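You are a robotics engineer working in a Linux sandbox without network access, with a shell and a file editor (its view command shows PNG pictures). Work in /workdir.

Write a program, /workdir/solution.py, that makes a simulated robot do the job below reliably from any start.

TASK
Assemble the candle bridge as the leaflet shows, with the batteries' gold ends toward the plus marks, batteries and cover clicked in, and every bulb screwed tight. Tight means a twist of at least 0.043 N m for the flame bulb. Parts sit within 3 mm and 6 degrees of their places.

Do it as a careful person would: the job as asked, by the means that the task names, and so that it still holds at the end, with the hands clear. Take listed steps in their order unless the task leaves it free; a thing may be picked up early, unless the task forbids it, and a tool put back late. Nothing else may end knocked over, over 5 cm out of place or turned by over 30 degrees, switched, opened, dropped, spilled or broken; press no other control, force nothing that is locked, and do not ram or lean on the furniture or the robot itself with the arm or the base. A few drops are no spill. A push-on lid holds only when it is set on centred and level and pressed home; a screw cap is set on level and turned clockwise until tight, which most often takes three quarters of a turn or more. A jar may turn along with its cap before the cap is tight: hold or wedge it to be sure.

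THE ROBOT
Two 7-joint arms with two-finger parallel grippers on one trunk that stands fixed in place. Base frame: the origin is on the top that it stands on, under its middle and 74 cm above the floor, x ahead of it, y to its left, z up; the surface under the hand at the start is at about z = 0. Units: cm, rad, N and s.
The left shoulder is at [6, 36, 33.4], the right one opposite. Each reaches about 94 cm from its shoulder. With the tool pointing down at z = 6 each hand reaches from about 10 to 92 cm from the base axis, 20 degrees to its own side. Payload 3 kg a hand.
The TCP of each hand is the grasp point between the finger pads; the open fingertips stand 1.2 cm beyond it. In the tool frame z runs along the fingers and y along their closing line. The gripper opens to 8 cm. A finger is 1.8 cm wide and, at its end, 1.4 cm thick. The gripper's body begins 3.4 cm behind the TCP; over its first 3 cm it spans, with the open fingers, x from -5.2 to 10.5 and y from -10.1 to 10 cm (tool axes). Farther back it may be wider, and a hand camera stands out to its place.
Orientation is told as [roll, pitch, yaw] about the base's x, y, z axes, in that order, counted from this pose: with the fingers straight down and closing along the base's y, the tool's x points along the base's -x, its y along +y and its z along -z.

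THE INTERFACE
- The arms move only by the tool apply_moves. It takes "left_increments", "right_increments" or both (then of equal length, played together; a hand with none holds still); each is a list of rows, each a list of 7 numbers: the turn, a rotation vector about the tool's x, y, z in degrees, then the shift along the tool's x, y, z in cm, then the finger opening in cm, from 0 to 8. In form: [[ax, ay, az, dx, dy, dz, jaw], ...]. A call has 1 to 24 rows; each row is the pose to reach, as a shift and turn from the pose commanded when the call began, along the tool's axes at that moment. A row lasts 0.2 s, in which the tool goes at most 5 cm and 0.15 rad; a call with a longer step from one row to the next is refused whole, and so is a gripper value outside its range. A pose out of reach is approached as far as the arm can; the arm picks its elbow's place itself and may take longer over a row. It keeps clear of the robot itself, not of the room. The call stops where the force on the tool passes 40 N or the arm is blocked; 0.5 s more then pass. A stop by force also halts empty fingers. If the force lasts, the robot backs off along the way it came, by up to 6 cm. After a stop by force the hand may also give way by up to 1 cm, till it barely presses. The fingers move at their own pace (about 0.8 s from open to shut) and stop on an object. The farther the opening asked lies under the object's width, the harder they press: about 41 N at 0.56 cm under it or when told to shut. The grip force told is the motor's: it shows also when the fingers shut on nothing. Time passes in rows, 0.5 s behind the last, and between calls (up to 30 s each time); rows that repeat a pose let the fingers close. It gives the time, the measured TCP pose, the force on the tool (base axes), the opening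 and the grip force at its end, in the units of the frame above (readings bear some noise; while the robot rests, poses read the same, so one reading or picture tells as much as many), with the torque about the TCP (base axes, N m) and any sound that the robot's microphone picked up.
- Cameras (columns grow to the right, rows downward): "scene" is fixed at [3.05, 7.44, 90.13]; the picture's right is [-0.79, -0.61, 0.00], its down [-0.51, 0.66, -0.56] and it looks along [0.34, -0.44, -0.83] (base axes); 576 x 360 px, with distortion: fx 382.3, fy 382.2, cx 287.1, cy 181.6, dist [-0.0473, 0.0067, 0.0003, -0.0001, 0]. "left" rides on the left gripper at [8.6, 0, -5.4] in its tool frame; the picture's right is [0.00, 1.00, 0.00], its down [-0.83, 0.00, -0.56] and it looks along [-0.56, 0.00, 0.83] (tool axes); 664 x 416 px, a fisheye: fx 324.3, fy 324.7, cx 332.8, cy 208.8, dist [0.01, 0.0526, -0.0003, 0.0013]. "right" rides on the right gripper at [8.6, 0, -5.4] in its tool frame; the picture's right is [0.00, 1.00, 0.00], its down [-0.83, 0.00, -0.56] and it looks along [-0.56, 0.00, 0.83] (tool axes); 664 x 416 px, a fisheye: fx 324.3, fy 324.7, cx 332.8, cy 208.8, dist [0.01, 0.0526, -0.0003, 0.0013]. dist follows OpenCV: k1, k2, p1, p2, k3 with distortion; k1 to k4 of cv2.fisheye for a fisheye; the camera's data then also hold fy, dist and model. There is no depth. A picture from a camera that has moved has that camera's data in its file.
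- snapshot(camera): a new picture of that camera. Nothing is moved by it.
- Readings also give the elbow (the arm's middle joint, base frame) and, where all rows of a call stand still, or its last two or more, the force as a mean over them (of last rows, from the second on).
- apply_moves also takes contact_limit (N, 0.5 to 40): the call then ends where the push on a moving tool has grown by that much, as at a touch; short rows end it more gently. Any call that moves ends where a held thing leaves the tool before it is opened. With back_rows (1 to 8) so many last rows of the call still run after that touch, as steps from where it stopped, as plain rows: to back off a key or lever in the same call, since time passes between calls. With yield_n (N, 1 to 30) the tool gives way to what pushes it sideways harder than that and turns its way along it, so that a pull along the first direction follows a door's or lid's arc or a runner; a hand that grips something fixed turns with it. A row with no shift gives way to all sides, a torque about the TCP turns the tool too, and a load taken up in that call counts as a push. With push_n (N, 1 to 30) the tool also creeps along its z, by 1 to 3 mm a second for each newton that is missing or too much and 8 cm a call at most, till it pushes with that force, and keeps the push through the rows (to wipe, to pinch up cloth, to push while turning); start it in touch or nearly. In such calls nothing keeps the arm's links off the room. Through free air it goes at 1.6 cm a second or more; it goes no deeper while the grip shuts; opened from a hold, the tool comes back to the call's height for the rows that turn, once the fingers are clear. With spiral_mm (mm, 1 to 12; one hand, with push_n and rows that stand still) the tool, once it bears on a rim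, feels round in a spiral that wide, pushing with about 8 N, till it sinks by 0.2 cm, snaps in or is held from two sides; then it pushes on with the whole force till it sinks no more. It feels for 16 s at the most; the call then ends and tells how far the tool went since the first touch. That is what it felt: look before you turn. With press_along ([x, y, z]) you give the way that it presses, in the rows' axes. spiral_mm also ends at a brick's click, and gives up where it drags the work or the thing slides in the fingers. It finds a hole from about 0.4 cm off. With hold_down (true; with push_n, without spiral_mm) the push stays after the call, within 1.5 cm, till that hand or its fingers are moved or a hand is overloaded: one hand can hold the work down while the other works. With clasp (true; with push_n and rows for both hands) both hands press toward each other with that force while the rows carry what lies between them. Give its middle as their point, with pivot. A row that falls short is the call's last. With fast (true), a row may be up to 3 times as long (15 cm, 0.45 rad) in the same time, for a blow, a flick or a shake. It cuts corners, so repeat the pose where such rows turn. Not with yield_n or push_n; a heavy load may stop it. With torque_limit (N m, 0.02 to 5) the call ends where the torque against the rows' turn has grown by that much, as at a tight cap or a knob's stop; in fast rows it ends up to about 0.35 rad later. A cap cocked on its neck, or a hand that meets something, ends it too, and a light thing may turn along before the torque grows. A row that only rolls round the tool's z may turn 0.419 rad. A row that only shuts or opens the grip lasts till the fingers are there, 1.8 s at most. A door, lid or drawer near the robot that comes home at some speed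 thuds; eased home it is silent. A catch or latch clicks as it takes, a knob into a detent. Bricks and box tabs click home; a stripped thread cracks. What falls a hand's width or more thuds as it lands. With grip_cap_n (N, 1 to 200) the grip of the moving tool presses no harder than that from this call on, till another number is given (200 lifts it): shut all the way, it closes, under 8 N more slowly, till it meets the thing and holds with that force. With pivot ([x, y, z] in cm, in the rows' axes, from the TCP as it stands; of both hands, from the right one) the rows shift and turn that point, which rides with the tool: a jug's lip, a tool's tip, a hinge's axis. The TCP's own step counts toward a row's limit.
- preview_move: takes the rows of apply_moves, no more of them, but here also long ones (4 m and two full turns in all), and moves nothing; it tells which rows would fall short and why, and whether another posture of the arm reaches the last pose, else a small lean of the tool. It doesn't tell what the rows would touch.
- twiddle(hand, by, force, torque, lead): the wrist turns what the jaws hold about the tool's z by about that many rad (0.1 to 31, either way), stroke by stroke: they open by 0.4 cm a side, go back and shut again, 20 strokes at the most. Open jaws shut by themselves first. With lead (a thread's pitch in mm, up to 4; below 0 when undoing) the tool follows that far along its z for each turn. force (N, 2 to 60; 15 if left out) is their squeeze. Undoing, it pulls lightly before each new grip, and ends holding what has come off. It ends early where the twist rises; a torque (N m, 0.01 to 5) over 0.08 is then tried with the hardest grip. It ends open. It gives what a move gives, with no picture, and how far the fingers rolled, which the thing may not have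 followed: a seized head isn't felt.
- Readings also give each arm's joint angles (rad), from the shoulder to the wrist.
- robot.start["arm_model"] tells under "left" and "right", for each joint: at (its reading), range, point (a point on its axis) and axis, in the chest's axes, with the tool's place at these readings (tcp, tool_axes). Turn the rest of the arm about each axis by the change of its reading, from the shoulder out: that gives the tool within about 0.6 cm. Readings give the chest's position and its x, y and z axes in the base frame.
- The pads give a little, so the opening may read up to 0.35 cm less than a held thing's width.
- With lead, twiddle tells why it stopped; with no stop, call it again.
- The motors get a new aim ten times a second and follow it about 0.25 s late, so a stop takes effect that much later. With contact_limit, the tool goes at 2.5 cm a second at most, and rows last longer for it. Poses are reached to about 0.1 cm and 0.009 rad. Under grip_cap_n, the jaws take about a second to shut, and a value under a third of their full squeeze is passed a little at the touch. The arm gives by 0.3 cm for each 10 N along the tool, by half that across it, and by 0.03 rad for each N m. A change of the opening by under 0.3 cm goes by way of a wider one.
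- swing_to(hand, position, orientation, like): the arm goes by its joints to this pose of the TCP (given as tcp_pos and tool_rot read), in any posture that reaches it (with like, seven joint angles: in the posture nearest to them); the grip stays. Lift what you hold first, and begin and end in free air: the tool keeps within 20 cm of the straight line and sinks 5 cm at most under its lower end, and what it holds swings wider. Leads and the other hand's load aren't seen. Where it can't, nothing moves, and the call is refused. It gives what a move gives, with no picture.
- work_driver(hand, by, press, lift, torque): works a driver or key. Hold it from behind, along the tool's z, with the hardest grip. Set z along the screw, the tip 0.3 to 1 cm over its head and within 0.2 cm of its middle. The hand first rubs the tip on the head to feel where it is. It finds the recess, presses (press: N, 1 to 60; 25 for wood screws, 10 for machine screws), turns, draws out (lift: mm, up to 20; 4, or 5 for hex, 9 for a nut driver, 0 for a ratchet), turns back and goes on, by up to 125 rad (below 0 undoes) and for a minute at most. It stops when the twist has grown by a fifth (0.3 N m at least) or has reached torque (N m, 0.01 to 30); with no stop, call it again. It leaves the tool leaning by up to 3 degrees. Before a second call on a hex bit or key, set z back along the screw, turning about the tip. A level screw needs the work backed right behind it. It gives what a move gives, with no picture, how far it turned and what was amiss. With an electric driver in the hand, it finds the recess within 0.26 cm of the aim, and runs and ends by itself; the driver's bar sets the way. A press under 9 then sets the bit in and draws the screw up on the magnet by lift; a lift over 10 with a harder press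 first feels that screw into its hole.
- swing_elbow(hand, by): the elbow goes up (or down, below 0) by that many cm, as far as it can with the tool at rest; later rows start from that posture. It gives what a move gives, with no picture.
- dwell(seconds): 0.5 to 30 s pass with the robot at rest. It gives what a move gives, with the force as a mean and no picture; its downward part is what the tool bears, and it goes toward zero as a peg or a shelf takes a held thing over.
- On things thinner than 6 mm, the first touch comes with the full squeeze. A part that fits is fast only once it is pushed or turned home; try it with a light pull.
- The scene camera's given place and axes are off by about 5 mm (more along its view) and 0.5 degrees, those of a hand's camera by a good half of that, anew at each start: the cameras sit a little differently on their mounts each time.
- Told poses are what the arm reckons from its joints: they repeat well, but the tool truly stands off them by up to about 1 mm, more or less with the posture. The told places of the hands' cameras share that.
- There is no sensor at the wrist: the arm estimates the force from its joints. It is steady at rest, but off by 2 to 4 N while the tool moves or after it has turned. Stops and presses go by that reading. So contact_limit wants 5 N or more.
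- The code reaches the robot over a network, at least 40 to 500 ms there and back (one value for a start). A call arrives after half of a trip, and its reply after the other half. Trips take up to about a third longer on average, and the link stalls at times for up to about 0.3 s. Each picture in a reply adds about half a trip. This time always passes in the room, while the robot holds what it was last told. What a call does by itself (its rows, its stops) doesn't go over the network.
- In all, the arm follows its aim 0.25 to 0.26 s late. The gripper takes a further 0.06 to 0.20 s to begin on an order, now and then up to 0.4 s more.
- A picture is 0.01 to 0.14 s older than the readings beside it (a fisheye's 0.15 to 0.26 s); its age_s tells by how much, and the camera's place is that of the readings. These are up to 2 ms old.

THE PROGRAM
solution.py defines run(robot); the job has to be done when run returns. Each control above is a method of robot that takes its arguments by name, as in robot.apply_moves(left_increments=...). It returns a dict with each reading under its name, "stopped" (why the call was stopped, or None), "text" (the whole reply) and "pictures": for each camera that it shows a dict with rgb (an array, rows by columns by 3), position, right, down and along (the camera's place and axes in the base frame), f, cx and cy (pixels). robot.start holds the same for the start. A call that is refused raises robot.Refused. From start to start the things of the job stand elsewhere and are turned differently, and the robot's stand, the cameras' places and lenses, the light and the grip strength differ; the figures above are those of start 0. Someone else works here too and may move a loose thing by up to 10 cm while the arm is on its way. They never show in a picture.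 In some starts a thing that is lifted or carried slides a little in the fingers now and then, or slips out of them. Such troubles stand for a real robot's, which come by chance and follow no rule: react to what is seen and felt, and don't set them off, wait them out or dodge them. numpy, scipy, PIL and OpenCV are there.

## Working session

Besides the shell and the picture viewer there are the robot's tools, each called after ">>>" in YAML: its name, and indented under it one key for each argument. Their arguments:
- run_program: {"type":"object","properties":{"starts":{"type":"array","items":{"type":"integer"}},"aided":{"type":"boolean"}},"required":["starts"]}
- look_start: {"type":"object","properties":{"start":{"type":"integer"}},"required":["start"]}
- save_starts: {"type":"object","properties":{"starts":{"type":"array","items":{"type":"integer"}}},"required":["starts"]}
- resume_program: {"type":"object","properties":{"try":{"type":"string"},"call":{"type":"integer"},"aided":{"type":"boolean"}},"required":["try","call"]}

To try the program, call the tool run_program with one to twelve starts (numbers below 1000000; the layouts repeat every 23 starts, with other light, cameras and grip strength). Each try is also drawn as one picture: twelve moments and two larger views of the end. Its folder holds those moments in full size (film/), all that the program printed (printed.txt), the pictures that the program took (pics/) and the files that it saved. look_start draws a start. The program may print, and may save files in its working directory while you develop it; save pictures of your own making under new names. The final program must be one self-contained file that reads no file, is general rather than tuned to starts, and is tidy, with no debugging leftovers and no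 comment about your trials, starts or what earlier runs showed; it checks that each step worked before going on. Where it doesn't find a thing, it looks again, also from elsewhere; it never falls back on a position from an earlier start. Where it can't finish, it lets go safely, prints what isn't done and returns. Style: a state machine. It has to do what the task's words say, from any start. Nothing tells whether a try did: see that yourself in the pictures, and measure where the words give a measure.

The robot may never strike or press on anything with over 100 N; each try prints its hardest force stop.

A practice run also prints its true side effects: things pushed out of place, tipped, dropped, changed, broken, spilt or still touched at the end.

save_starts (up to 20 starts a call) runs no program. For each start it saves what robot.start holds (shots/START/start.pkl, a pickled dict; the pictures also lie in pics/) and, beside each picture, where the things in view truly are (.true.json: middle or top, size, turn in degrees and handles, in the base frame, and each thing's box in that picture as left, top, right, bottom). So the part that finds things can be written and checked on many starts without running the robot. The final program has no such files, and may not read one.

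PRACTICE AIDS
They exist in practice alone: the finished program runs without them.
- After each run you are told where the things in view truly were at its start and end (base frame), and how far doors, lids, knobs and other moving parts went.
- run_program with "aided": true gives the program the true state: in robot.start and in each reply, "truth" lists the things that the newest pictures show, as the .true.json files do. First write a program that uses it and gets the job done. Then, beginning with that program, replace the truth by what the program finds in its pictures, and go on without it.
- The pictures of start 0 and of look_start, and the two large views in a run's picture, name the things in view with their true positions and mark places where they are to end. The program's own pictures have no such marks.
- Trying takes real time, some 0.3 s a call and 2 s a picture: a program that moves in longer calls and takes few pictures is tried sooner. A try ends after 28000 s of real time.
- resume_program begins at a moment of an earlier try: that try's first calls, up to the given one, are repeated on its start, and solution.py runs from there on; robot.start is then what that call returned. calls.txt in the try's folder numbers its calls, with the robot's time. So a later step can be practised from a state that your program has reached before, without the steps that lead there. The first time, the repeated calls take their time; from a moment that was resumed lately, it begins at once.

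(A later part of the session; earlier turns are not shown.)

```bash
cd /workdir; cat src/d_view.py
```

```text
# ---------------------------------------------------------------- pictures

# Hue (degrees) and saturation of each colour once the table's tint is taken out: none, full, full, none.
COLOURS = {
    "red": ((-16, -8, 9, 15), (0.35, 0.48, 1.0, 1.1)),
    "gold": ((37, 40.5, 60, 75), (0.2, 0.33, 1.0, 1.1)),
    "amber": ((33.5, 36, 40.5, 43), (0.25, 0.36, 0.6, 0.72)),
    "dark wood": ((0, 5, 23, 27), (0.12, 0.2, 1.0, 1.1)),
    "green": ((115, 130, 156, 168), (0.25, 0.34, 1.0, 1.1)),
    "blue": ((222, 229, 245, 260), (0.12, 0.2, 1.0, 1.1)),
    "mat": ((95, 120, 165, 185), (0.08, 0.14, 1.0, 1.1)),
    "blue mat": ((200, 212, 240, 255), (0.12, 0.18, 1.0, 1.1)),
    "grey": ((-50, -45, 325, 330), (-0.2, -0.1, 0.14, 0.22)),
}


def ramp(values, corners):
    return np.interp(values, corners, (0, 1, 1, 0)).astype(np.float32)


def table_tint(rgb):
    """The colour of the bright, nearly grey surface that fills most of a picture."""
    pixels = rgb[:int(0.67 * len(rgb)):4, ::4].reshape(-1, 3) + 1.0
    logs = np.log(pixels)
    tints = logs - logs.mean(1, keepdims=True)
    bright = (pixels.mean(1) >= np.median(pixels.mean(1))) & (pixels.max(1) < 250)
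    tint = np.zeros(3)
    for width in (0.3, 0.08):
        alike = bright & (norm(tints - tint) < width)
        if alike.any():
            tint = np.median(tints[alike], 0)
    return tint


class Camera:
    """A hand's fisheye camera: its lens, its tint, and how it sits on the tool."""

    def __init__(self, picture, tool):
        u, _, vt = np.linalg.svd(np.array([picture["right"], picture["down"], picture["along"]]).T)
        self.told = self.mount = tool.inverse().times(Pose(vec(*picture["position"]), u @ vt))
        self.focal, self.centre = vec(picture["f"], picture["fy"]), vec(picture["cx"], picture["cy"])
        angles = np.linspace(0, 1.6, 800)
        self.lens = angles, angles * np.polyval([*picture["dist"][::-1], 1], angles ** 2)
        self.tints = []


class View:
    """A picture from a hand's camera; `held` is the part in its fingers, in the tool's frame."""

    def __init__(self, rgb, camera, tool, opening, held=None):
        self.rgb, self.camera, self.tool, self.opening, self.held = rgb, camera, tool, opening, held
        self.smooth = cv2.GaussianBlur(rgb.astype(np.float32), (0, 0), 0.8)

    @property
    def pose(self):
        return self.tool.times(self.camera.mount)

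    def project(self, points):
        q = self.pose.local(points)
        off_axis = norm(q[..., :2]) + 1e-9
        bent = np.interp(np.arctan2(off_axis, q[..., 2]), *self.camera.lens)
        return q[..., :2] * (bent / off_axis)[..., None] * self.camera.focal + self.camera.centre

    def on_level(self, pixels, z):
        """Where the rays of the pixels meet a level plane."""
        m = (pixels - self.camera.centre) / self.camera.focal
        angle = np.interp(norm(m), *self.camera.lens[::-1])[..., None]
        rays = np.concatenate([unit(m) * np.sin(angle), np.cos(angle)], -1) @ self.pose.R.T
        return self.pose.p + rays * (z - self.pose.p[2]) / np.minimum(rays[..., 2:], -0.05)

    @functools.lru_cache(maxsize=72)
    def colour(self, name):
        """How much each pixel is of the named colour, from 0 to 1."""
        if name == "open":
            return self.past_fingers()
        if name == "hsv":
            hsv = cv2.cvtColor(self.smooth * np.exp(-np.median(self.camera.tints, 0)).astype(np.float32), cv2.COLOR_RGB2HSV)
            hsv[..., 0] = (hsv[..., 0] + 40) % 360 - 40
            hsv[..., 2] /= np.percentile(hsv[::4, ::4, 2], 85)
            return hsv
        hue, saturation, value = np.moveaxis(self.colour("hsv"), -1, 0)
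        if name == "glare":
            return ramp(self.smooth[..., :2].min(-1), (232, 246, 300, 301))
        if name == "black":
            return ramp(value, (-2, -1, 0.33, 0.48)) * ramp(saturation, (-2, -1, 0.14, 0.24))
        if name == "white":
            return ramp(value, (0.35, 0.5, 9, 10)) * self.colour("grey")
        if name == "things":
            return 1 - np.maximum.reduce([self.colour(bare) for bare in ("grey", "mat", "blue mat")])
        hues, saturations = COLOURS[name]
        share = ramp(hue, hues) * ramp(saturation, saturations)
        return np.maximum(share, 0.8 * self.colour("glare")) if name == "gold" else share

    def past_fingers(self):
        """1 where the picture shows the room, 0 where it shows the gripper or what that holds."""
        height, width = self.rgb.shape[:2]
        mask = np.ones((height, width), np.uint8)
        bodies = [(solid.corners + vec(0, self.opening / 2, 0)) * vec(1, side, 1) for solid in FINGER for side in (1, -1)]
        for corners in bodies + ([self.held.pose.apply(self.held.kind.corners)] if self.held else []):
            cv2.fillConvexPoly(mask, cv2.convexHull(self.project(self.tool.apply(corners)).round().astype(np.int32)), 0)
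        palm = self.project(self.tool.apply([[2.0, y, -3.4] for y in np.linspace(-10, 10, 21)]))
        cv2.fillPoly(mask, [np.vstack([palm, [[width + 99, height + 99], [-99, height + 99]]]).astype(np.int32)], 0)
        return cv2.erode(mask, np.ones((7, 7), np.uint8), borderValue=0).astype(np.float32)

    @staticmethod
    def sample(image, pixels):
        count = pixels.size // 2
        grid = np.zeros((count // 256 + 1, 256, 2), np.float32)
        grid.reshape(-1, 2)[:count] = pixels.reshape(-1, 2)
        values = cv2.remap(image, grid, None, cv2.INTER_LINEAR)
        return values.reshape(-1, *image.shape[2:])[:count].reshape(*pixels.shape[:-1], *image.shape[2:])

    def colour_at(self, name, points):
        return self.sample(self.colour(name), self.project(points))

    def colours_at(self, names, pixels):
        """Each row of pixels is looked up in its own colour."""
        shares = np.zeros(pixels.shape[:-1])
        for name in set(names.tolist()) - {""}:
            shares[names == name] = self.sample(self.colour(name), pixels[names == name])
        return shares

    def shows(self, points, others=(), margin=0.1):
        visible = self.colour_at("open", points) > 0.5
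        eye = self.pose.p
        rays = unit(points - eye)
        for other in others:
            near = visible & in_line(rays, other.pose.p - eye, other.kind.radius + margin)
            if near.any():
                visible[near] = ~other.hides(points[near], eye, margin)
        return visible


# ---------------------------------------------------------------- fitting shapes to pictures

class Trace:
    """The contrast that a picture has across edges expected at `points`, up to `span` pixels either way."""

    def __init__(self, view, points, tangents, outward, colours, span):
        self.view, self.points = view, points
        pixels = view.project(points)
        slopes = (view.project(points[:, None] + 0.01 * np.eye(3)) - pixels[:, None]) / 0.01
        along = unit(np.einsum("nk,nkj->nj", tangents, slopes))
        normals = along[:, ::-1] * vec(1, -1)
        normals *= np.where(dot(np.einsum("nkj,nj->nk", slopes, normals), outward) < 0, -1, 1)[:, None]
        self.gains = np.einsum("nkj,nj->nk", slopes, normals)
        self.pixels, self.normals, self.span = pixels, normals, span
        offsets = np.arange(-span - 2, span + 2.1, 0.5)
        lines = pixels[:, None] + offsets[:, None] * normals[:, None]
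        profile = sum(view.sample(view.smooth, lines + aside * along[:, None]) for aside in (-1, 0, 1)) / 3
        change = profile[:, 6:-2] - profile[:, 2:-6]
        brightness = change.mean(-1, keepdims=True)
        slope = norm(0.6 * brightness + 1.5 * (change - brightness))
        contrast = slope / (profile[:, 4:-4].mean(-1) + 60)
        share = view.colours_at(colours, lines)
        self.coloured = colours != ""
        self.drop = share[:, :-8] - share[:, 8:]
        self.strength = contrast / (contrast + 0.12) * (1 + 0.7 * self.drop)
        self.offsets = offsets[4:-4]
        before, middle, after = slope[:, :-2], slope[:, 1:-1], slope[:, 2:]
        self.peaks = np.where((middle > before) & (middle >= after), self.strength[:, 1:-1], 0)
        self.places = self.offsets[1:-1] + np.clip(0.25 * (before - after) / np.minimum(before - 2 * middle + after, -1e-6), -0.5, 0.5)

    def match(self, expected, window):
        """The place and strength of the best edge near each expected offset."""
        merit = self.peaks * np.exp(-0.5 * ((self.places - expected[:, None]) / window) ** 2)
        best = np.arange(len(merit)), merit.argmax(1)
        return self.places[best], np.where(merit[best] > 0.01, self.peaks[best], 0)

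    def support(self, expected):
        """The mean strength at the expected offsets, for each row of them."""
        columns = np.clip(2 * (expected + self.span) + 0.5, 0, len(self.offsets) - 1).astype(int)
        return self.strength.take(columns + len(self.offsets) * np.arange(len(self.points))).mean(-1)


def trace(view, thing, others=(), span=4):
    """The edges that the view should show of the thing; None if there are too few."""
    if not view.colour_at("open", thing.pose.apply(thing.kind.edges[::7, 0])).any():
        return None
    eye = view.pose.p
    points, tangents, first, second = np.moveaxis(thing.kind.edges @ thing.pose.R.T, 1, 0)
    points = points + thing.pose.p
    toward = unit(eye - points)
    facing = dot(first, toward) > 0, dot(second, toward) > 0
    outline = facing[0] != facing[1]
    chosen = (outline | (facing[0] & (dot(first, second) < 0.5))) & (norm(cross(tangents, toward)) > 0.3)
    chosen[chosen] = view.shows(points[chosen], others)
    chosen[chosen] = ~thing.hides(points[chosen], eye, -0.03)
    if chosen.sum() < 8:
        return None
    colours = np.where(outline, thing.kind.edge_colours, "")
    return Trace(view, points[chosen], tangents[chosen], (first + second)[chosen], colours[chosen], span)


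def motion_gains(found, about):
    """Pixels by which each edge moves for a shift (3 columns) and a turn about a point (3 more)."""
    return np.hstack([found.gains, cross(found.points - about, found.gains)])


def search(traces, gains, rounds=4, count=300):
    """The step, in units of its spread, that lays the edges on the most contrast."""
    random = np.random.default_rng(0)
    best = np.zeros(gains[0].shape[1])
    weights = unit(np.array([len(found.points) for found in traces], float)) ** 2
    for width in 0.45 ** np.arange(rounds):
        steps = best + width * np.vstack([np.zeros_like(best), random.normal(size=(count, len(best)))])
        merit = sum(weight * found.support(steps @ gain.T) for weight, found, gain in zip(weights, traces, gains))
        best = steps[np.argmax(merit - 0.003 * dot(steps, steps))]
    return best


def solve(traces, gains, step, prior=0.0, windows=(2.5, 1.8, 1.3, 1.0)):
    """The least-squares step onto the nearest edges; `prior` is the step that is expected beforehand."""
    gain = np.vstack(gains)
    trust = np.concatenate([np.full(len(g), 4 / (1 + len(g) / 40)) for g in gains])
    for window in windows:
        places, strengths = np.hstack([found.match(g @ step, window) for found, g in zip(traces, gains)])
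        weights = trust * strengths ** 2 / (1 + ((places - gain @ step) / (0.5 * window)) ** 2)
        step = np.linalg.solve(gain.T * weights @ gain + np.eye(len(step)), gain.T * weights @ places + prior)
    return step


def fit(thing, views, spread, others=(), span=8, rough=True):
    """Moves the thing onto its edges in the views; `spread` is how far it may be off in shift and turn."""
    spread = vec(*spread)
    moved = np.zeros(6)
    for reach in ((span, 4) if rough else (4, 3)):
        traces = [found for found in (trace(view, thing, others, reach) for view in views) if found]
        if not traces:
            return False
        gains = [motion_gains(found, thing.pose.p) * spread for found in traces]
        step = solve(traces, gains, search(traces, gains) if rough else np.zeros(6), -moved)
        thing.pose = thing.pose.nudged(step * spread)
        moved, rough = moved + step, False
    return True


def pad_trace(view, span):
    """The edges of the two dark pads."""
    edges = []
    for mirror, (start, end, outward) in itertools.product((vec(1, 1, 1), vec(1, -1, 1)), PAD_EDGES):
        edges += [np.array([point + vec(0, view.opening / 2, 0), unit(end - start), outward]) * mirror
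                  for point in np.linspace(start, end, 8)]
    points, tangents, outward = np.moveaxis(np.array(edges) @ view.tool.R.T, 1, 0)
    return Trace(view, points + view.tool.p, tangents, outward, np.array(["black"] * len(edges)), span)


def mount_gains(found):
    """Pixels by which each edge moves for a shift and a turn of the camera on its tool."""
    return -(motion_gains(found, found.view.pose.p).reshape(-1, 3) @ found.view.tool.R).reshape(-1, 6)


def calibrate(views, bridge):
    """Sets each camera's mount so that the pads and the bridge appear where they do."""
    mount_spread, arm_spread = np.repeat([0.25, 0.005], 3), np.repeat([0.04, 0.001], 3)
    bridge_spread = vec(0.5, 0.5, 0.1, 0, 0, 0.02)
    cameras = list({view.camera: None for view in views})
    for camera in cameras:
        traces = [pad_trace(view, 24) for view in views if view.camera is camera][:4]
        step = search(traces, [0.2 * mount_gains(found)[:, :3] for found in traces], rounds=5, count=2000)
        camera.mount = camera.mount.shifted(0.2 * step)
    fit(bridge, views, bridge_spread, span=12)
    moved = np.zeros((1 + len(cameras) + len(views), 6))
    for windows in ((4, 3, 2), (2, 1.4, 1), (1.4, 1)):
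        traces, gains = [], []
        for number, view in enumerate(views, 1 + len(cameras)):
            for found, on_bridge in ((pad_trace(view, 5), False), (trace(view, bridge, span=5), True)):
                if found:
                    gain = np.zeros((len(found.points), *moved.shape))
                    gain[:, 0] = on_bridge * bridge_spread * motion_gains(found, bridge.pose.p)
                    gain[:, 1 + cameras.index(view.camera)] = mount_spread * mount_gains(found)
                    gain[:, number] = on_bridge * arm_spread * mount_gains(found)
                    traces.append(found)
                    gains.append(gain.reshape(len(gain), -1))
        steps = solve(traces, gains, np.zeros(moved.size), -moved.ravel(), windows).reshape(-1, 6)
        moved[:1 + len(cameras)] += steps[:1 + len(cameras)]
        bridge.pose = bridge.pose.nudged(steps[0] * bridge_spread)
        for camera, step in zip(cameras, steps[1:]):
            camera.mount = camera.mount.nudged(step * mount_spread)
```

```bash
cd /workdir; cat src/e_find.py src/f_table.py; cat dev/dbg.py dev/lib.py dev/lg.sh dev/ev.sh dev/ed.py
```

```text
# ---------------------------------------------------------------- finding things

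LYING = turn(vec(0, 1, 0), np.pi / 2)


def stances(kind):
    """The ways in which the kind rests on a level surface, before any turn about the vertical."""
    return [np.eye(3), LYING] if kind in (BATTERY, SLEEVE, BULB) else [np.eye(3)]


def likeness(kind, places, axes, views, others):
    """How well the views show the kind's colours at each of the poses, and not round about them."""
    inside, around = np.zeros((2, len(kind.probes), 2, len(places)))
    for view in views:
        near = view.shows(places, others, -1.2)
        nearness = 30 / norm(places[near] - view.pose.p)
        for row, (colour, probes) in enumerate(kind.probes.items()):
            pixels = view.project(np.concatenate(probes) @ np.swapaxes(axes[near], 1, 2) + places[near, None])
            seen = view.sample(view.colour("open"), pixels)
            shares = np.stack([seen * view.sample(view.colour(colour), pixels), seen]) * nearness[:, None]
            for sums, half in zip((inside, around), np.split(shares, 2, -1)):
                sums[row][:, near] += half.mean(-1)
    return np.mean((inside[:, 0] / (inside[:, 1] + 0.2)) * (1 - around[:, 0] / (around[:, 1] + 1e-6)), 0)


def guesses(kind, views, where, random, count=3000):
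    """Resting poses that put the kind's first colour on pixels of that colour."""
    colour, (probes, _) = next(iter(kind.probes.items()))
    places, axes = [], []
    for view in views:
        share = view.colour(colour) * view.colour("open")
        weights = np.cumsum(share * (1.01 - cv2.blur(share, (25, 25))) ** 2 + 1e-7, dtype=float)
        rows, columns = np.unravel_index(np.searchsorted(weights, random.uniform(0, weights[-1], count)), share.shape)
        R = turn(UP, random.uniform(-np.pi, np.pi, count)) @ random.choice(stances(kind), count)
        lift = 0 if kind is BRIDGE else random.choice([0, 0, 0, 0, 0.8, 1.2, 1.2, 3.4], count)
        offsets = rotate(R, random.choice(probes, count))
        heights = lift - (R[:, 2] @ kind.corners.T).min(1) * (kind is not BRIDGE) + offsets[:, 2]
        places.append(view.on_level(np.stack([columns, rows], 1), heights[:, None]) - offsets)
        axes.append(R)
    places, axes = np.concatenate(places), np.concatenate(axes)
    chosen = random.permutation(np.flatnonzero(where(places)))[:count]
    return places[chosen], axes[chosen]


def candidates(kind, views, others, where, most=30):
    """The poses at which the colours agree best, found by letting guesses wander."""
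    random = np.random.default_rng(0)
    places, axes = guesses(kind, views, where, random)
    spread = vec(1, 1, 0, 0, 0, 0.12) if kind is BRIDGE else vec(0.7, 0.7, 0.3, 0.05, 0.05, 0.9 / kind.radius)
    for width in (1, 0.7, 0.5, 0.3, 0):
        feet = places[:, 2] + (axes[:, 2] @ kind.corners.T).min(1)
        merit = likeness(kind, places, axes, views, others) - 0.04 * np.abs(feet) + 0.2 * np.minimum(feet, 0)
        best = []
        while len(best) < most and len(merit) and merit.max() > 0.1:
            best.append(merit.argmax())
            alike = axes[:, :, 2] @ axes[best[-1], :, 2]
            merit[(norm(places[:, :2] - places[best[-1], :2]) < 1.8) & ((np.abs(alike) if kind is SLEEVE else alike) > 0.5)] = 0
        if not best or not width:
            return [Thing(kind, Pose(places[i], axes[i])) for i in best]
        steps = width * spread * random.normal(size=(len(best), 50, 6)) * (np.arange(50) > 0)[:, None]
        places = (places[best, None] + steps[..., :3]).reshape(-1, 3)
        axes = from_rotvec(steps[..., 3:].reshape(-1, 3)) @ np.repeat(axes[best], 50, 0)


def evidence(thing, views, others):
    """How well edges and colours show the thing at its pose, from 0 to about 1; None if nothing would."""
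    traces = [found for found in (trace(view, thing, others, 1) for view in views) if found]
    if not traces:
        return None
    strength = np.concatenate([found.strength.max(1) for found in traces]).mean()
    drop = np.concatenate([found.drop[found.coloured].max(1) for found in traces])
    colours = likeness(thing.kind, thing.pose.p[None], thing.pose.R[None], views, others)[0]
    return np.sqrt(colours) * strength * drop.sum() / (len(drop) + 10)


def agreement(thing, views, others):
    """The share of the thing's edges that the views show right where they are expected."""
    traces = [found for found in (trace(view, thing, others, 3) for view in views) if found]
    places, strengths = np.hstack([np.zeros((2, 0)), *(found.match(np.zeros(len(found.points)), 1.5) for found in traces)])
    return np.sum((np.abs(places) < 1) & (strengths > 0.15)) / (len(places) + 8)


def at_rest(thing, slack):
    """The nearest pose in which the thing rests squarely, if it is within so many rad of one."""
    for stance in stances(thing.kind):
        up = stance[2] if stance[2, 2] or not thing.kind.is_round else unit(thing.pose.R[2] * vec(1, 1, 0))
        up = thing.pose.R @ up
        if thing.kind in (BATTERY, RING, SLEEVE) and up[2] < 0:
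            up = -up
        if up[2] > np.cos(slack):
            return Pose(thing.pose.p, from_rotvec(cross(up, UP) / np.sinc(np.arccos(min(up[2], 1)) / np.pi)) @ thing.pose.R)


def refine(thing, views, others, span=8):
    """Fits a loose part freely, then lets it rest squarely, and on the table, where it nearly does."""
    turning = 1.0 / thing.kind.radius
    if not fit(thing, views, (0.4, 0.4, 0.3, 0.08, 0.08, 0.4 * turning), others, span):
        return False
    square = at_rest(thing, 0.15)
    if square:
        thing.pose = square
        on_table = thing.foot < 0.4
        thing.pose = square.raised(-thing.foot * on_table)
        fit(thing, views, (0.3, 0.3, 0.2 * (not on_table), 0, 0, 0.2 * turning), others, rough=False)
    return True


def motion(kind, old, new):
    """The rigid motion from one pose of a part to another, without any spin of a round part about its axis."""
    R = new.R @ old.R.T
    if kind.is_round:
        a, b = old.R[:, 2], new.R[:, 2]
        R = from_rotvec(unit(cross(a, b)) * np.arccos(np.clip(a @ b, -1, 1)))
    return Pose(new.p - R @ old.p, R)


def overlap(a, b):
    """How deep two things reach into each other."""
    return -min(one.distance(other.pose.apply(other.kind.skin[:, 0])).min() for one, other in ((a, b), (b, a)))


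def rules_out(known, thing):
    """Whether a thing can't be there besides a known one: it is the same one again, or reaches into it."""
    again = known.kind is thing.kind and norm((known.pose.p - thing.pose.p)[:2]) < 1.5 * thing.kind.corners[:, 1].max()
    return again or overlap(thing, known) > 0.5


def find(kind, count, views, others, where, least):
    """Up to so many more things of the kind, besides the others; their evidence is at least `least`."""
    found, rivals = [], []
    for thing in candidates(kind, views, others, where, 8 + 3 * count):
        if refine(thing, views, others, 5) and where(thing.pose.p[None])[0]:
            thing.evidence = evidence(thing, views, others) or 0
            rivals.append(thing)
    for thing in sorted(rivals, key=lambda thing: -thing.evidence):
        known = [*others, *found]
        if (len(found) < count and thing.evidence >= least and not any(rules_out(other, thing) for other in known)
                and (evidence(thing, views, known) or 0) >= least):
            found.append(thing)
    return found


# ---------------------------------------------------------------- the table

CELL = 0.4
FLOOR = np.stack(np.meshgrid(np.arange(-12, 80, CELL), np.arange(-110, 110, CELL), [0.0], indexing="ij"), -1)[:, :, 0]
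MAT = Kind("mat", [box((-17, 17), (-36, 36), (-0.02, 0), "mat", 2.0)])
LEAFLET = Kind("leaflet", [box((0, 0.1), (-21, 21), (0, 29.7), "white", 1.0)])


def find_mat(views):
    """The green mat, which lies square to the robot."""
    points = FLOOR[::2, ::2]
    green = sum(view.colour_at("mat", points) * view.colour_at("open", points) for view in views)
    seen = sum(view.colour_at("open", points) for view in views)
    filled = ndimage.uniform_filter(green / (seen + 0.1), np.rint(np.ptp(MAT.corners[:, :2], axis=0) / (2 * CELL)).astype(int))
    mat = Thing(MAT, Pose(points[np.unravel_index(filled.argmax(), filled.shape)], np.eye(3)))
    fit(mat, views, (1.5, 1.5, 0, 0, 0, 0.01), span=30)
    return mat


def find_leaflet(views, mat):
    """The leaflet, which leans back from the far edge of the mat."""
    tries = [Thing(LEAFLET, mat.pose.times(Pose(vec(16.7, y, 0.9), turn(vec(0, 1, 0), 0.545)))) for y in np.arange(-6, 6.1, 1.2)]
    for leaflet in tries:
        fit(leaflet, views, (0.4, 0.5, 0.01, 0, 0.003, 0.02), span=12)
    return max(tries, key=lambda leaflet: evidence(leaflet, views, ()) or 0)


class Clutter:
    """Where the table bears low things that have no model here, such as racks and trays."""

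    HEIGHTS = {"things": 1.3, "dark wood": 2.1}

    def __init__(self):
        self.covered = {colour: np.zeros(FLOOR.shape[:2], bool) for colour in self.HEIGHTS}
        self.gaps = {}

    def update(self, views, others):
        """A cell is bare if any view shows it so; it takes two views to call it covered."""
        points = FLOOR.reshape(-1, 3)
        counts, shares = np.zeros(len(points)), np.ones((len(self.HEIGHTS), len(points)))
        for view in views:
            cells = np.flatnonzero(norm(points - view.pose.p) < 1.6 * view.pose.p[2])
            cells = cells[view.shows(points[cells], others, 0.25)]
            counts[cells] += 1
            for row, (colour, height) in zip(shares, self.HEIGHTS.items()):
                samples = [view.colour_at(colour, points[cells] + z * UP) for z in (0.1, 0.6 * height)]
                row[cells] = np.minimum(row[cells], np.minimum(*samples))
        for row, colour in zip(shares, self.HEIGHTS):
            covered = (row > 0.4) & ((counts > 1) | self.covered[colour].ravel())
            self.covered[colour] = ndimage.binary_opening(covered.reshape(FLOOR.shape[:2]), np.ones((2, 2)))
            self.gaps[colour] = CELL * (ndimage.distance_transform_edt(~self.covered[colour])
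                                        - ndimage.distance_transform_edt(self.covered[colour]))

    def distance(self, points, above):
        """How far the points lie from the clutter that is higher than `above`; its middle may bear pegs."""
        cells = np.clip(np.rint((points[..., :2] - FLOOR[0, 0, :2]) / CELL).astype(int), 0, np.array(FLOOR.shape[:2]) - 1)
        gaps = {colour: gaps[cells[..., 0], cells[..., 1]] for colour, gaps in self.gaps.items()}
        layers = [(gaps[colour], height) for colour, height in self.HEIGHTS.items() if height > above + 0.6]
        if above < 0.4:
            layers.append((gaps["things"] + 1.4, 3.0))
        return np.min([points[..., 2] + 9, *(np.maximum(gap, points[..., 2] - height) for gap, height in layers)], 0)


# ==== dev hook ====
import pickle,time,traceback,resource
class D: n=0; truth=[]; f=open('dbg.txt','w',buffering=1); looks=[]; state=''; job=None; pics=0; t0=time.process_time()
def say(*a): print(*a,file=D.f)
def r2(v,n=2): return np.round(np.asarray(v,float),n).tolist()
_call=Link.call
def call(s,control,**a):
    D.n+=1
    try: r=_call(s,control,**a)
    except Trouble as e: D.n-=1; say(f' {control} REFUSED',str(e)[20:70],r2(a.get('position',0),1),r2(a.get('like',0))); raise
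    h=a.get('hand') or a.get('camera') or ('left' if 'left_increments' in a else 'right' if 'right_increments' in a else D.job.hand.name)
    if control=='snapshot': D.truth=r.get('truth') or []; D.pics+=1; say(f' #{D.n} snap {len(D.looks)}',[l for l in r['text'].split('\n') if 'heard' in l] or '')
    else:
        ex=[l[:110] for l in r['text'].split('\n') if not l.startswith(('left_','right_','chest','clock','left joints','right joints','stops so','stopped in','strokes'))]
        if control!='dwell' or ex: say(f" #{D.n} {control[:5]}{'*'*('contact_limit' in a)} {h[0]} t={r['clock']:.0f} p={r[h+'_tcp_pos']} r={r2(r[h+'_tool_rot'])} F={r[h+'_contact_force']} o={r[h+'_opening']} g={r[h+'_gripper_force']}",r2(r[h+'_joint angles'],1) if control=='swing_to' else '',ex or '')
    return r
Link.call=call
_look=Hand.look
def look(s):
    v=_look(s); J=D.job
    D.looks.append(dict(n=D.n,state=D.state,hand=s.name,tool=tuple(v.tool),opening=v.opening,truth=D.truth,mount=tuple(s.camera.mount),held=s.held and (s.held.kind.name,tuple(s.held.pose)),seat=J.seat and J.scene.seats.index(J.seat),world=world_of(J)))
    return v
Hand.look=look
def world_of(J):
    S=J.scene
    return S and dict(bridge=tuple(S.bridge.pose),mat=tuple(S.mat.pose),leaflet=tuple(S.leaflet.pose),loose=[(p.kind.name,tuple(p.pose),p.set_aside) for p in S.loose],seats=[(x.filled,x.fast,x.done) for x in S.seats])
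TN={'battery':'battery','cover':'battery cover','drip ring':'drip ring','sleeve':'candle sleeve','bulb':'flame bulb','bridge':'candle bridge'}
def err(kind,pose):
    p=pose.raised(7.4).p if kind is BRIDGE else pose.p
    T=[t for t in D.truth if t['name']==TN[kind.name]]
    if not T: return ''
    t=min(T,key=lambda t:norm(vec(*t['centre'])-p)); return f"err={r2(p-t['centre'])} tilt={t['tilt']}"+(f" yaw={np.degrees(heading(pose.R[:,0])):.1f}/{t['yaw']}" if kind is BRIDGE else '')
_shows=Job.shows
def shows(s,views,thing,*but):
    e=evidence(thing,views,s.scene.things(thing,*but)) or 0
    say(f'   {thing.kind.name} ev={e:.2f} p={r2(thing.pose.p)} ax={r2(thing.axis)}',err(thing.kind,thing.pose),('off='+str(r2(thing.pose.p-s.scene.part_at(but[0]).pose.p))) if but else ''); return _shows(s,views,thing,*but)
Job.shows=shows
_agree=agreement
def agreement(thing,views,others):
    a=_agree(thing,views,others); say(f'   bridge agree={a:.2f} p={r2(thing.pose.p)}',err(thing.kind,thing.pose)); return a
_held=Job.locate_held
def held(s,view):
    _held(s,view); g=s.transfer.grip.pose.inverse(); v=View(view.rgb,view.camera,Pose(np.zeros(3),np.eye(3)),view.opening)
    say(f'   held d={r2(s.held.pose.p-g.p)} rot={r2(to_rotvec(s.held.pose.R@g.R.T))} ev={evidence(s.held,[v],[]) or 0:.2f} ag={_agree(s.held,[v],[]):.2f}',err(s.held.kind,view.tool.times(s.held.pose)))
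Job.locate_held=held
_step=Job.step
def step(s,state):
    D.job=s; D.state=state.name; say(f"{state.name} {s.seat.name if s.seat else ''} cpu={time.process_time()-D.t0:.0f}/{resource.getrusage(0).ru_maxrss>>10}")
    if state.name=='CHOOSE':
        S=s.scene; pickle.dump(dict(world=world_of(s),cams={h:(vars(x.camera)|dict(told=tuple(x.camera.told),mount=tuple(x.camera.mount))) for h,x in s.hands.items()},cov=S.clutter.covered,start={k:v for k,v in s.link.robot.start.items() if k!='pictures'},jaw={h:x.jaw for h,x in s.hands.items()},hand=s.hand.name,middle=s.middle),open(f'ck{D.n}.pkl','wb'))
    try: r=_step(s,state)
    except Trouble as e: say('  TROUBLE',e); raise
    except Exception: say(traceback.format_exc()); raise
    finally: pickle.dump(D.looks,open('looks.pkl','wb'))
    if state.name=='CHOOSE' and r.name=='LOOK':
        t=s.transfer; say(f"   {t.pick.hand} cost={t.cost:.1f} {t.part.kind.name} at {r2(t.part.pose.p,1)} grip={[g is t.grip for g in GRIPS[t.part.kind]].index(True)} {'seat' if t.seat else 'ASIDE'}")
    if state.name=='CHOOSE' and D.stop and s.seat and s.scene.seats.index(s.seat)>=D.stop: return State.FINISH
    return r
Job.step=step
D.stop=0
D.resume=None; D.exp=None
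def restored(robot,run,n):
    c=pickle.load(open(f'/workdir/runs/{run}/ck{n}.pkl','rb')); D.n=n
    class R:
        Refused=robot.Refused
        def __getattr__(s,k): return getattr(robot,k)
    r=R(); r.start={**c['start'],**{k:v for k,v in robot.dwell(seconds=0.5).items() if k!='pictures'},'pictures':{h:None for h in HANDS}}; D.n+=1
    init=Camera.__init__; Camera.__init__=lambda *a:None; J=Job(r); Camera.__init__=init
    for h,d in c['cams'].items(): vars(J.hands[h].camera).update(d,told=Pose(*d['told']),mount=Pose(*d['mount'])); J.hands[h].jaw=c['jaw'][h]
    K={k.name:k for k in (COVER,BATTERY,SLEEVE,RING,BULB)}; w=c['world']
    S=Scene(Thing(BRIDGE,Pose(*w['bridge'])),Thing(MAT,Pose(*w['mat'])),Thing(LEAFLET,Pose(*w['leaflet']))); S.stale=False
    for k,p,a in w['loose']: S.loose.append(Thing(K[k],Pose(*p))); S.loose[-1].set_aside=a
    for x,f in zip(S.seats,w['seats']): x.filled,x.fast,x.done=f
    S.clutter.covered=cov=c['cov']
    for k in cov: S.clutter.gaps[k]=CELL*(ndimage.distance_transform_edt(~cov[k])-ndimage.distance_transform_edt(cov[k]))
    J.scene=S; J.planner=Planner(S,{h:x.arm for h,x in J.hands.items()}); J.hand=J.hands[c['hand']]; J.middle=c['middle']; J.surveys=1; D.job=J
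    return J
def run(robot):
    if not D.resume: return Job(robot).run()
    J=restored(robot,*D.resume)
    if D.exp:
        try: D.exp(J)
        except Exception: say(traceback.format_exc()); raise
        finally: pickle.dump(D.looks,open('looks.pkl','wb'))
    else:
        sv=Job.survey
        def once(s): Job.survey=sv; return State.CHOOSE
        Job.survey=once; J.run()
import sys,glob,pickle,time,json; sys.path.insert(0,'/workdir/dev')
for f in sorted(glob.glob('/workdir/src/*.py'),key=lambda f:f.split('/')[-1].replace('_','0')): exec(compile(open(f).read(),f,'exec'))
from mont import mont
from showlog import logpath
from tr import alltruth
np.set_printoptions(precision=3,suppress=True,linewidth=170)
def toolpose(r,h): return Pose(vec(*r[h+'_tcp_pos']),Rotation.from_euler('xyz',r[h+'_tool_rot']).as_matrix()@TOOL_DOWN)
def views(path,cams=None,tint=True):
    L=pickle.load(open(path,'rb')); cams={} if cams is None else cams; V=[]
    for l in L:
        h=l['cam']; t=toolpose(l['reply'],h)
        if h not in cams: cams[h]=Camera(l['pic'],t)
        v=View(l['pic']['rgb'],cams[h],t,l['reply'][h+'_opening']); v.hand=h; v.tag=l.get('tag',''); V.append(v)
        if tint: cams[h].tints.append(table_tint(v.rgb))
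    return V,cams
def draw(v,things,sc=2,others=(),crop=None,gam=.7):
    im=cv2.resize((255*(v.rgb[:,:,::-1]/255.)**gam).astype(np.uint8),None,fx=sc,fy=sc,interpolation=cv2.INTER_CUBIC)
    for t in things:
        f=t if isinstance(t,Trace) else trace(v,t,[o for o in others if o is not t],3)
        if not f: continue
        pl,st=f.match(np.zeros(len(f.points)),1.)
        for p,e,s in zip(f.pixels,pl,st): cv2.circle(im,tuple(np.round(((p+.5)*sc-.5)*8).astype(int).tolist()),8,(0,255,0) if abs(e)<.6 and s>.15 else (0,0,255),-1,cv2.LINE_AA,3)
    if crop: im=im[crop[1]*sc:crop[3]*sc,crop[0]*sc:crop[2]*sc]
    return im
def survey(s):
    V,cams=views(logpath(s)); m,b=pickle.load(open(f'/workdir/dev/cal{s}.pkl','rb'))
    for h in cams: cams[h].mount=Pose(*m[h])
    return V,cams,Thing(BRIDGE,Pose(*b))
def zoom(v,things,centre,r=40,size=360,others=()):
    c=np.clip(v.project(centre),r,(664-r,416-r)).astype(int); sc=max(2,round(size/2/r))
    return cv2.resize(draw(v,things,sc,others,crop=(c[0]-r,c[1]-r,c[0]+r,c[1]+r)),(size,size),interpolation=cv2.INTER_AREA)
KINDS={k.name:k for k in (COVER,BATTERY,SLEEVE,RING,BULB)}
def world(s):
    m,l,P,cov=pickle.load(open(f'/workdir/dev/world{s}.pkl','rb'))
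    return Thing(MAT,Pose(*m)),Thing(LEAFLET,Pose(*l)),[Thing(KINDS[k],Pose(*p)) for k,p in P],cov
def ck(run,n=None):
    fs=sorted(glob.glob(f'/workdir/runs/{run}/ck*.pkl'),key=lambda f:int(f.split('ck')[-1][:-4]))
    return pickle.load(open(fs[-1] if n is None else [f for f in fs if int(f.split('ck')[-1][:-4])<=n][-1],'rb'))
def scene_from(w,cov=None):
    S=Scene(Thing(BRIDGE,Pose(*w['bridge'])),Thing(MAT,Pose(*w['mat'])),Thing(LEAFLET,Pose(*w['leaflet']))); S.stale=False
    for k,p,a in w['loose']: S.loose.append(Thing(KINDS[k],Pose(*p))); S.loose[-1].set_aside=a
    for x,f in zip(S.seats,w['seats']): x.filled,x.fast,x.done=f
    if cov:
        S.clutter.covered=cov
        for c in cov: S.clutter.gaps[c]=CELL*(ndimage.distance_transform_edt(~cov[c])-ndimage.distance_transform_edt(cov[c]))
    return S
def looks(run):
    L=pickle.load(open(f'/workdir/runs/{run}/looks.pkl','rb')); c=ck(run); cams={}
    for h,d in c['cams'].items(): cams[h]=object.__new__(Camera); vars(cams[h]).update(d,told=Pose(*d['told']),mount=Pose(*d['mount']))
    fs=[f for f in sorted(glob.glob(f'/workdir/runs/{run}/pics/*.png'),key=lambda f:int(f.split('/')[-1].split('_')[0])) if not f.split('/')[-1].startswith('000')]
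    def view(i):
        l=L[i]; v=View(cv2.imread(fs[i])[:,:,::-1].copy(),cams[l['hand']],Pose(*l['tool']),l['opening'],l['held'] and Thing(KINDS[l['held'][0]],Pose(*l['held'][1]))); v.log=l; return v
    return L,view
def planner_from(run,n=None):
    c=ck(run,n); d=c['start']; S=scene_from(c['world'],c['cov']); ch=Pose(np.array(d['chest position']),np.array(d['chest axes']).T)
    return S,Planner(S,{h:Arm(d['arm_model'][h],ch) for h in HANDS})
#!/bin/bash
# lg.sh RUN 'start-regex' [nlines] [width] : log from the first match on, surveys shortened
awk -v pat="$2" '$0~pat{f=1} f' /workdir/runs/$1/dbg.txt | awk '/^SURVEY/{s=1;print;next} /^[A-Z]/{s=0} {if(!s||$0!~/^ #/)print}' | sed 's/ g=[0-9.]*//; s/, /,/g; s/ cpu=.*//' | cut -c1-${4:-150} | head -${3:-60}
#!/bin/bash
# ev.sh RUN : condensed log (no plain moves)
awk '/^SURVEY/{s=1;print;next} /^[A-Z]/{s=0} {if(!s||$0!~/^ #/)print}' /workdir/runs/$1/dbg.txt | grep -v "snap [0-9]\|^ #.* $\|twidd\|heard: snap" | sed 's/ g=[0-9.]*//; s/, /,/g; s/ cpu=.*//; s/ tilt=0//' | cut -c1-${2:-160}
def sub(p,*pairs):
    p='/workdir/src/'+p; s=open(p).read()
    for a,b in pairs:
        assert s.count(a)==1,(p,s.count(a),a); s=s.replace(a,b)
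    open(p,'w').write(s)
def between(p,a,b,new):
    p='/workdir/src/'+p; s=open(p).read(); i=s.index(a); j=s.index(b,i) if b else len(s)
    open(p,'w').write(s[:i]+new+s[j:])
```

```bash
cd /workdir; cat dev/t29.py | head -40; grep -h REFUSED runs/02[0-9]*/dbg.txt | sed 's/\[.*//' | sort | uniq -c | sort -rn | head; grep -h "would meet\|near the robot" runs/02[0-9]*/dbg.txt | grep -o "would meet[a-z' ]*\|blocked ([a-z' ]*)" | sort | uniq -c; sed -n 1,3p runs/027_start108/calls.txt; ls runs/027_start108 | head -30
```

```text
from lib import *
import re
rows=[]
for run in sorted(glob.glob('/workdir/runs/02[16]_*')):
    run=run.split('/')[-1]; S,Pl=planner_from(run); txt=open(f'/workdir/runs/{run}/dbg.txt').read().split('\n'); last={}
    for i,l in enumerate(txt):
        if 'swing_to REFUSED' in l:
            p,q=[np.array(eval(x)) for x in re.findall(r'\[[^\]]*\]',l)[:2]]; h=min(HANDS,key=lambda h:norm(Pl.arms[h].pose(q).p-p)); ok=0
        elif re.match(r' #\d+ swing',l):
            h='left' if ' l t=' in l else 'right'; q=np.array(eval(re.findall(r'\[[^\]]*\]',l)[3])); ok=1
        else: continue
        A=Pl.arms[h]; O=Pl.arms['left' if h=='right' else 'right']; (qo,),_=O.easiest(*stacked([PARKING['left' if h=='right' else 'right']]))
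        ax=O.joints(qo)[1][1]; m,r=A.balls(q); P=A.pose(q); palm=P.apply(PALM_POINTS)
        seg=O.shoulder+np.linspace(-7,7,5)[:,None]*ax
        d=(norm(m[:,None]-seg).min(1)-r); dp=norm(palm[:,None]-seg).min(); dc=(norm(m[:,:2]-O.shoulder[:2])-r).min()
        rows.append((round(min(d.min(),99),1),ok,run[4:],h[0],int(d.argmin()),round(dp,1),round(dc,1),round(norm(palm[:,:2]-O.shoulder[:2]).min(),1),P.p.round(0).tolist()))
seen=set()
for r in sorted(rows):
    k=(r[1],tuple(r[-1]))
    if k in seen: continue
    seen.add(k)
    if not r[1] and 6<r[0]<12: print(*r)
    411  swing_to REFUSED : it found no way there; nothing moved 
      2  apply_moves REFUSED sed: row 1 steps farther than a row can; nothing m 0.0 0.0
      2 blocked (arm near the robot's body)
     92 would meet the other arm
     65 would meet the robot's body
1 2.6 s swing_to
2 4.2 s swing_to
3 5.3 s dwell
calls.txt
ck102.pkl
ck105.pkl
ck138.pkl
ck165.pkl
ck196.pkl
ck222.pkl
ck251.pkl
ck255.pkl
ck259.pkl
ck263.pkl
ck267.pkl
ck271.pkl
ck275.pkl
ck279.pkl
ck28.pkl
ck283.pkl
ck287.pkl
ck291.pkl
ck295.pkl
ck299.pkl
ck303.pkl
ck307.pkl
ck311.pkl
ck315.pkl
ck319.pkl
ck323.pkl
ck327.pkl
ck331.pkl
ck335.pkl
```

```bash
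cd /workdir; for r in 100 104 106 108 109 110 114 115 103 96; do echo "== $r"; grep -v "^done" runs/027_start$r/printed.txt | uniq -c | cut -c1-130 | head -24; done
```

```text
== 100
      1 press: stopped in row 1 (right hand): the arm was blocked (arm near the robot's body); the commanded pose is now the measu
      4 look: a pose is out of reach
      1 carry: stopped (left hand): the held thing left the tool; the commanded pose is now the measured one
      2 carry: a pose is out of reach
     22 screw: no hand gets to the bulb at -12 cm
      1 not done: bulb at -12 cm, bulb at +12 cm, bulb at -6 cm, bulb at +6 cm, bulb at +0 cm
== 104
      1 pick: stopped in row 4 (right hand): the held thing left the tool; the commanded pose is now the measured one
      1 look: a pose is out of reach
      1 insert: stopped in row 2 (right hand): the arm was blocked (arm near the robot's body); the commanded pose is now the meas
      1 insert: stopped in row 3 (right hand): the force on the tool passed its limit at 40 N (the readings are from after the sto
      1 insert: stopped in row 2 (right hand): the force on the tool passed its limit at 40 N (the readings are from after the sto
      4 press: the cover at +0 cm did not click in
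      1 pick: the fingers closed to 0.0 cm at the drip ring
     20 screw: no hand gets to the bulb at +12 cm
      1 not done: bulb at +12 cm, bulb at -6 cm, bulb at +6 cm, bulb at +0 cm
== 106
      1 align: stopped in row 2 (left hand): the force on the tool passed its limit at 40 N (the readings are from after the stop)
      1 pick: stopped in row 4 (left hand): the held thing left the tool; the commanded pose is now the measured one
      1 look: a pose is out of reach
      1 pick: stopped in row 4 (right hand): the held thing left the tool; the commanded pose is now the measured one
      1 the candle bridge is assembled
== 108
      1 insert: stopped in row 3 (right hand): the force on the tool passed its limit at 40 N (the readings are from after the sto
     29 look: a pose is out of reach
      1 not done: drip ring at -6 cm, drip ring at +6 cm, drip ring at +0 cm, sleeve at -12 cm, sleeve at +12 cm, sleeve at -6 cm,
== 109
     17 carry: a pose is out of reach
      1 carry: stopped (right hand): the held thing left the tool; the commanded pose is now the measured one
      1 no way to the drip ring at +6 cm yet
      4 no way to the drip ring at +0 cm yet
      1 not done: drip ring at +0 cm, sleeve at -12 cm, sleeve at +12 cm, sleeve at -6 cm, sleeve at +6 cm, sleeve at +0 cm, bulb 
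== 110
      1 align: the bridge is not to be seen at its place
      1 press: the cover at +0 cm did not click in
      1 the cover at +0 cm is not on its seat
      5 no way to the cover at +0 cm yet
      1 not done: cover at +0 cm, drip ring at -12 cm, drip ring at +12 cm, drip ring at -6 cm, drip ring at +6 cm, drip ring at +
== 114
      1 not done: battery at +3 cm, cover at +0 cm, drip ring at -12 cm, drip ring at +12 cm, drip ring at -6 cm, drip ring at +6 
== 115
      1 insert: the drip ring does not go onto its place
      1 carry: the arm does not get into the posture
      1 insert: the drip ring does not go onto its place
      2 carry: the arm does not get into the posture
      1 insert: the drip ring does not go onto its place
      1 carry: a pose is out of reach
      4 pick: the hand met something on its way to the sleeve
      1 align: the bridge is not to be seen at its place
      5 screw: no hand gets to the bulb at -12 cm
      1 check: the bridge is not to be seen at its place
      1 screw: no hand gets to the bulb at -12 cm
      1 check: the bridge is not to be seen at its place
      2 screw: no hand gets to the bulb at -12 cm
      1 check: the bridge is not to be seen at its place
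      2 screw: no hand gets to the bulb at -12 cm
      1 check: the bridge is not to be seen at its place
      2 screw: no hand gets to the bulb at -12 cm
      1 check: the bridge is not to be seen at its place
      1 not done: bulb at -12 cm, bulb at +12 cm, bulb at -6 cm, bulb at +6 cm, bulb at +0 cm
== 103
      1 the candle bridge is assembled
== 96
      1 look: a pose is out of reach
      1 pick: the hand met something on its way to the sleeve
      1 look: the arm does not get into the posture
      1 pick: the hand met something on its way to the sleeve
      5 no way to the drip ring at +0 cm yet
      1 not done: drip ring at +0 cm, sleeve at -12 cm, sleeve at +12 cm, sleeve at -6 cm, sleeve at +6 cm, sleeve at +0 cm, bulb 
```

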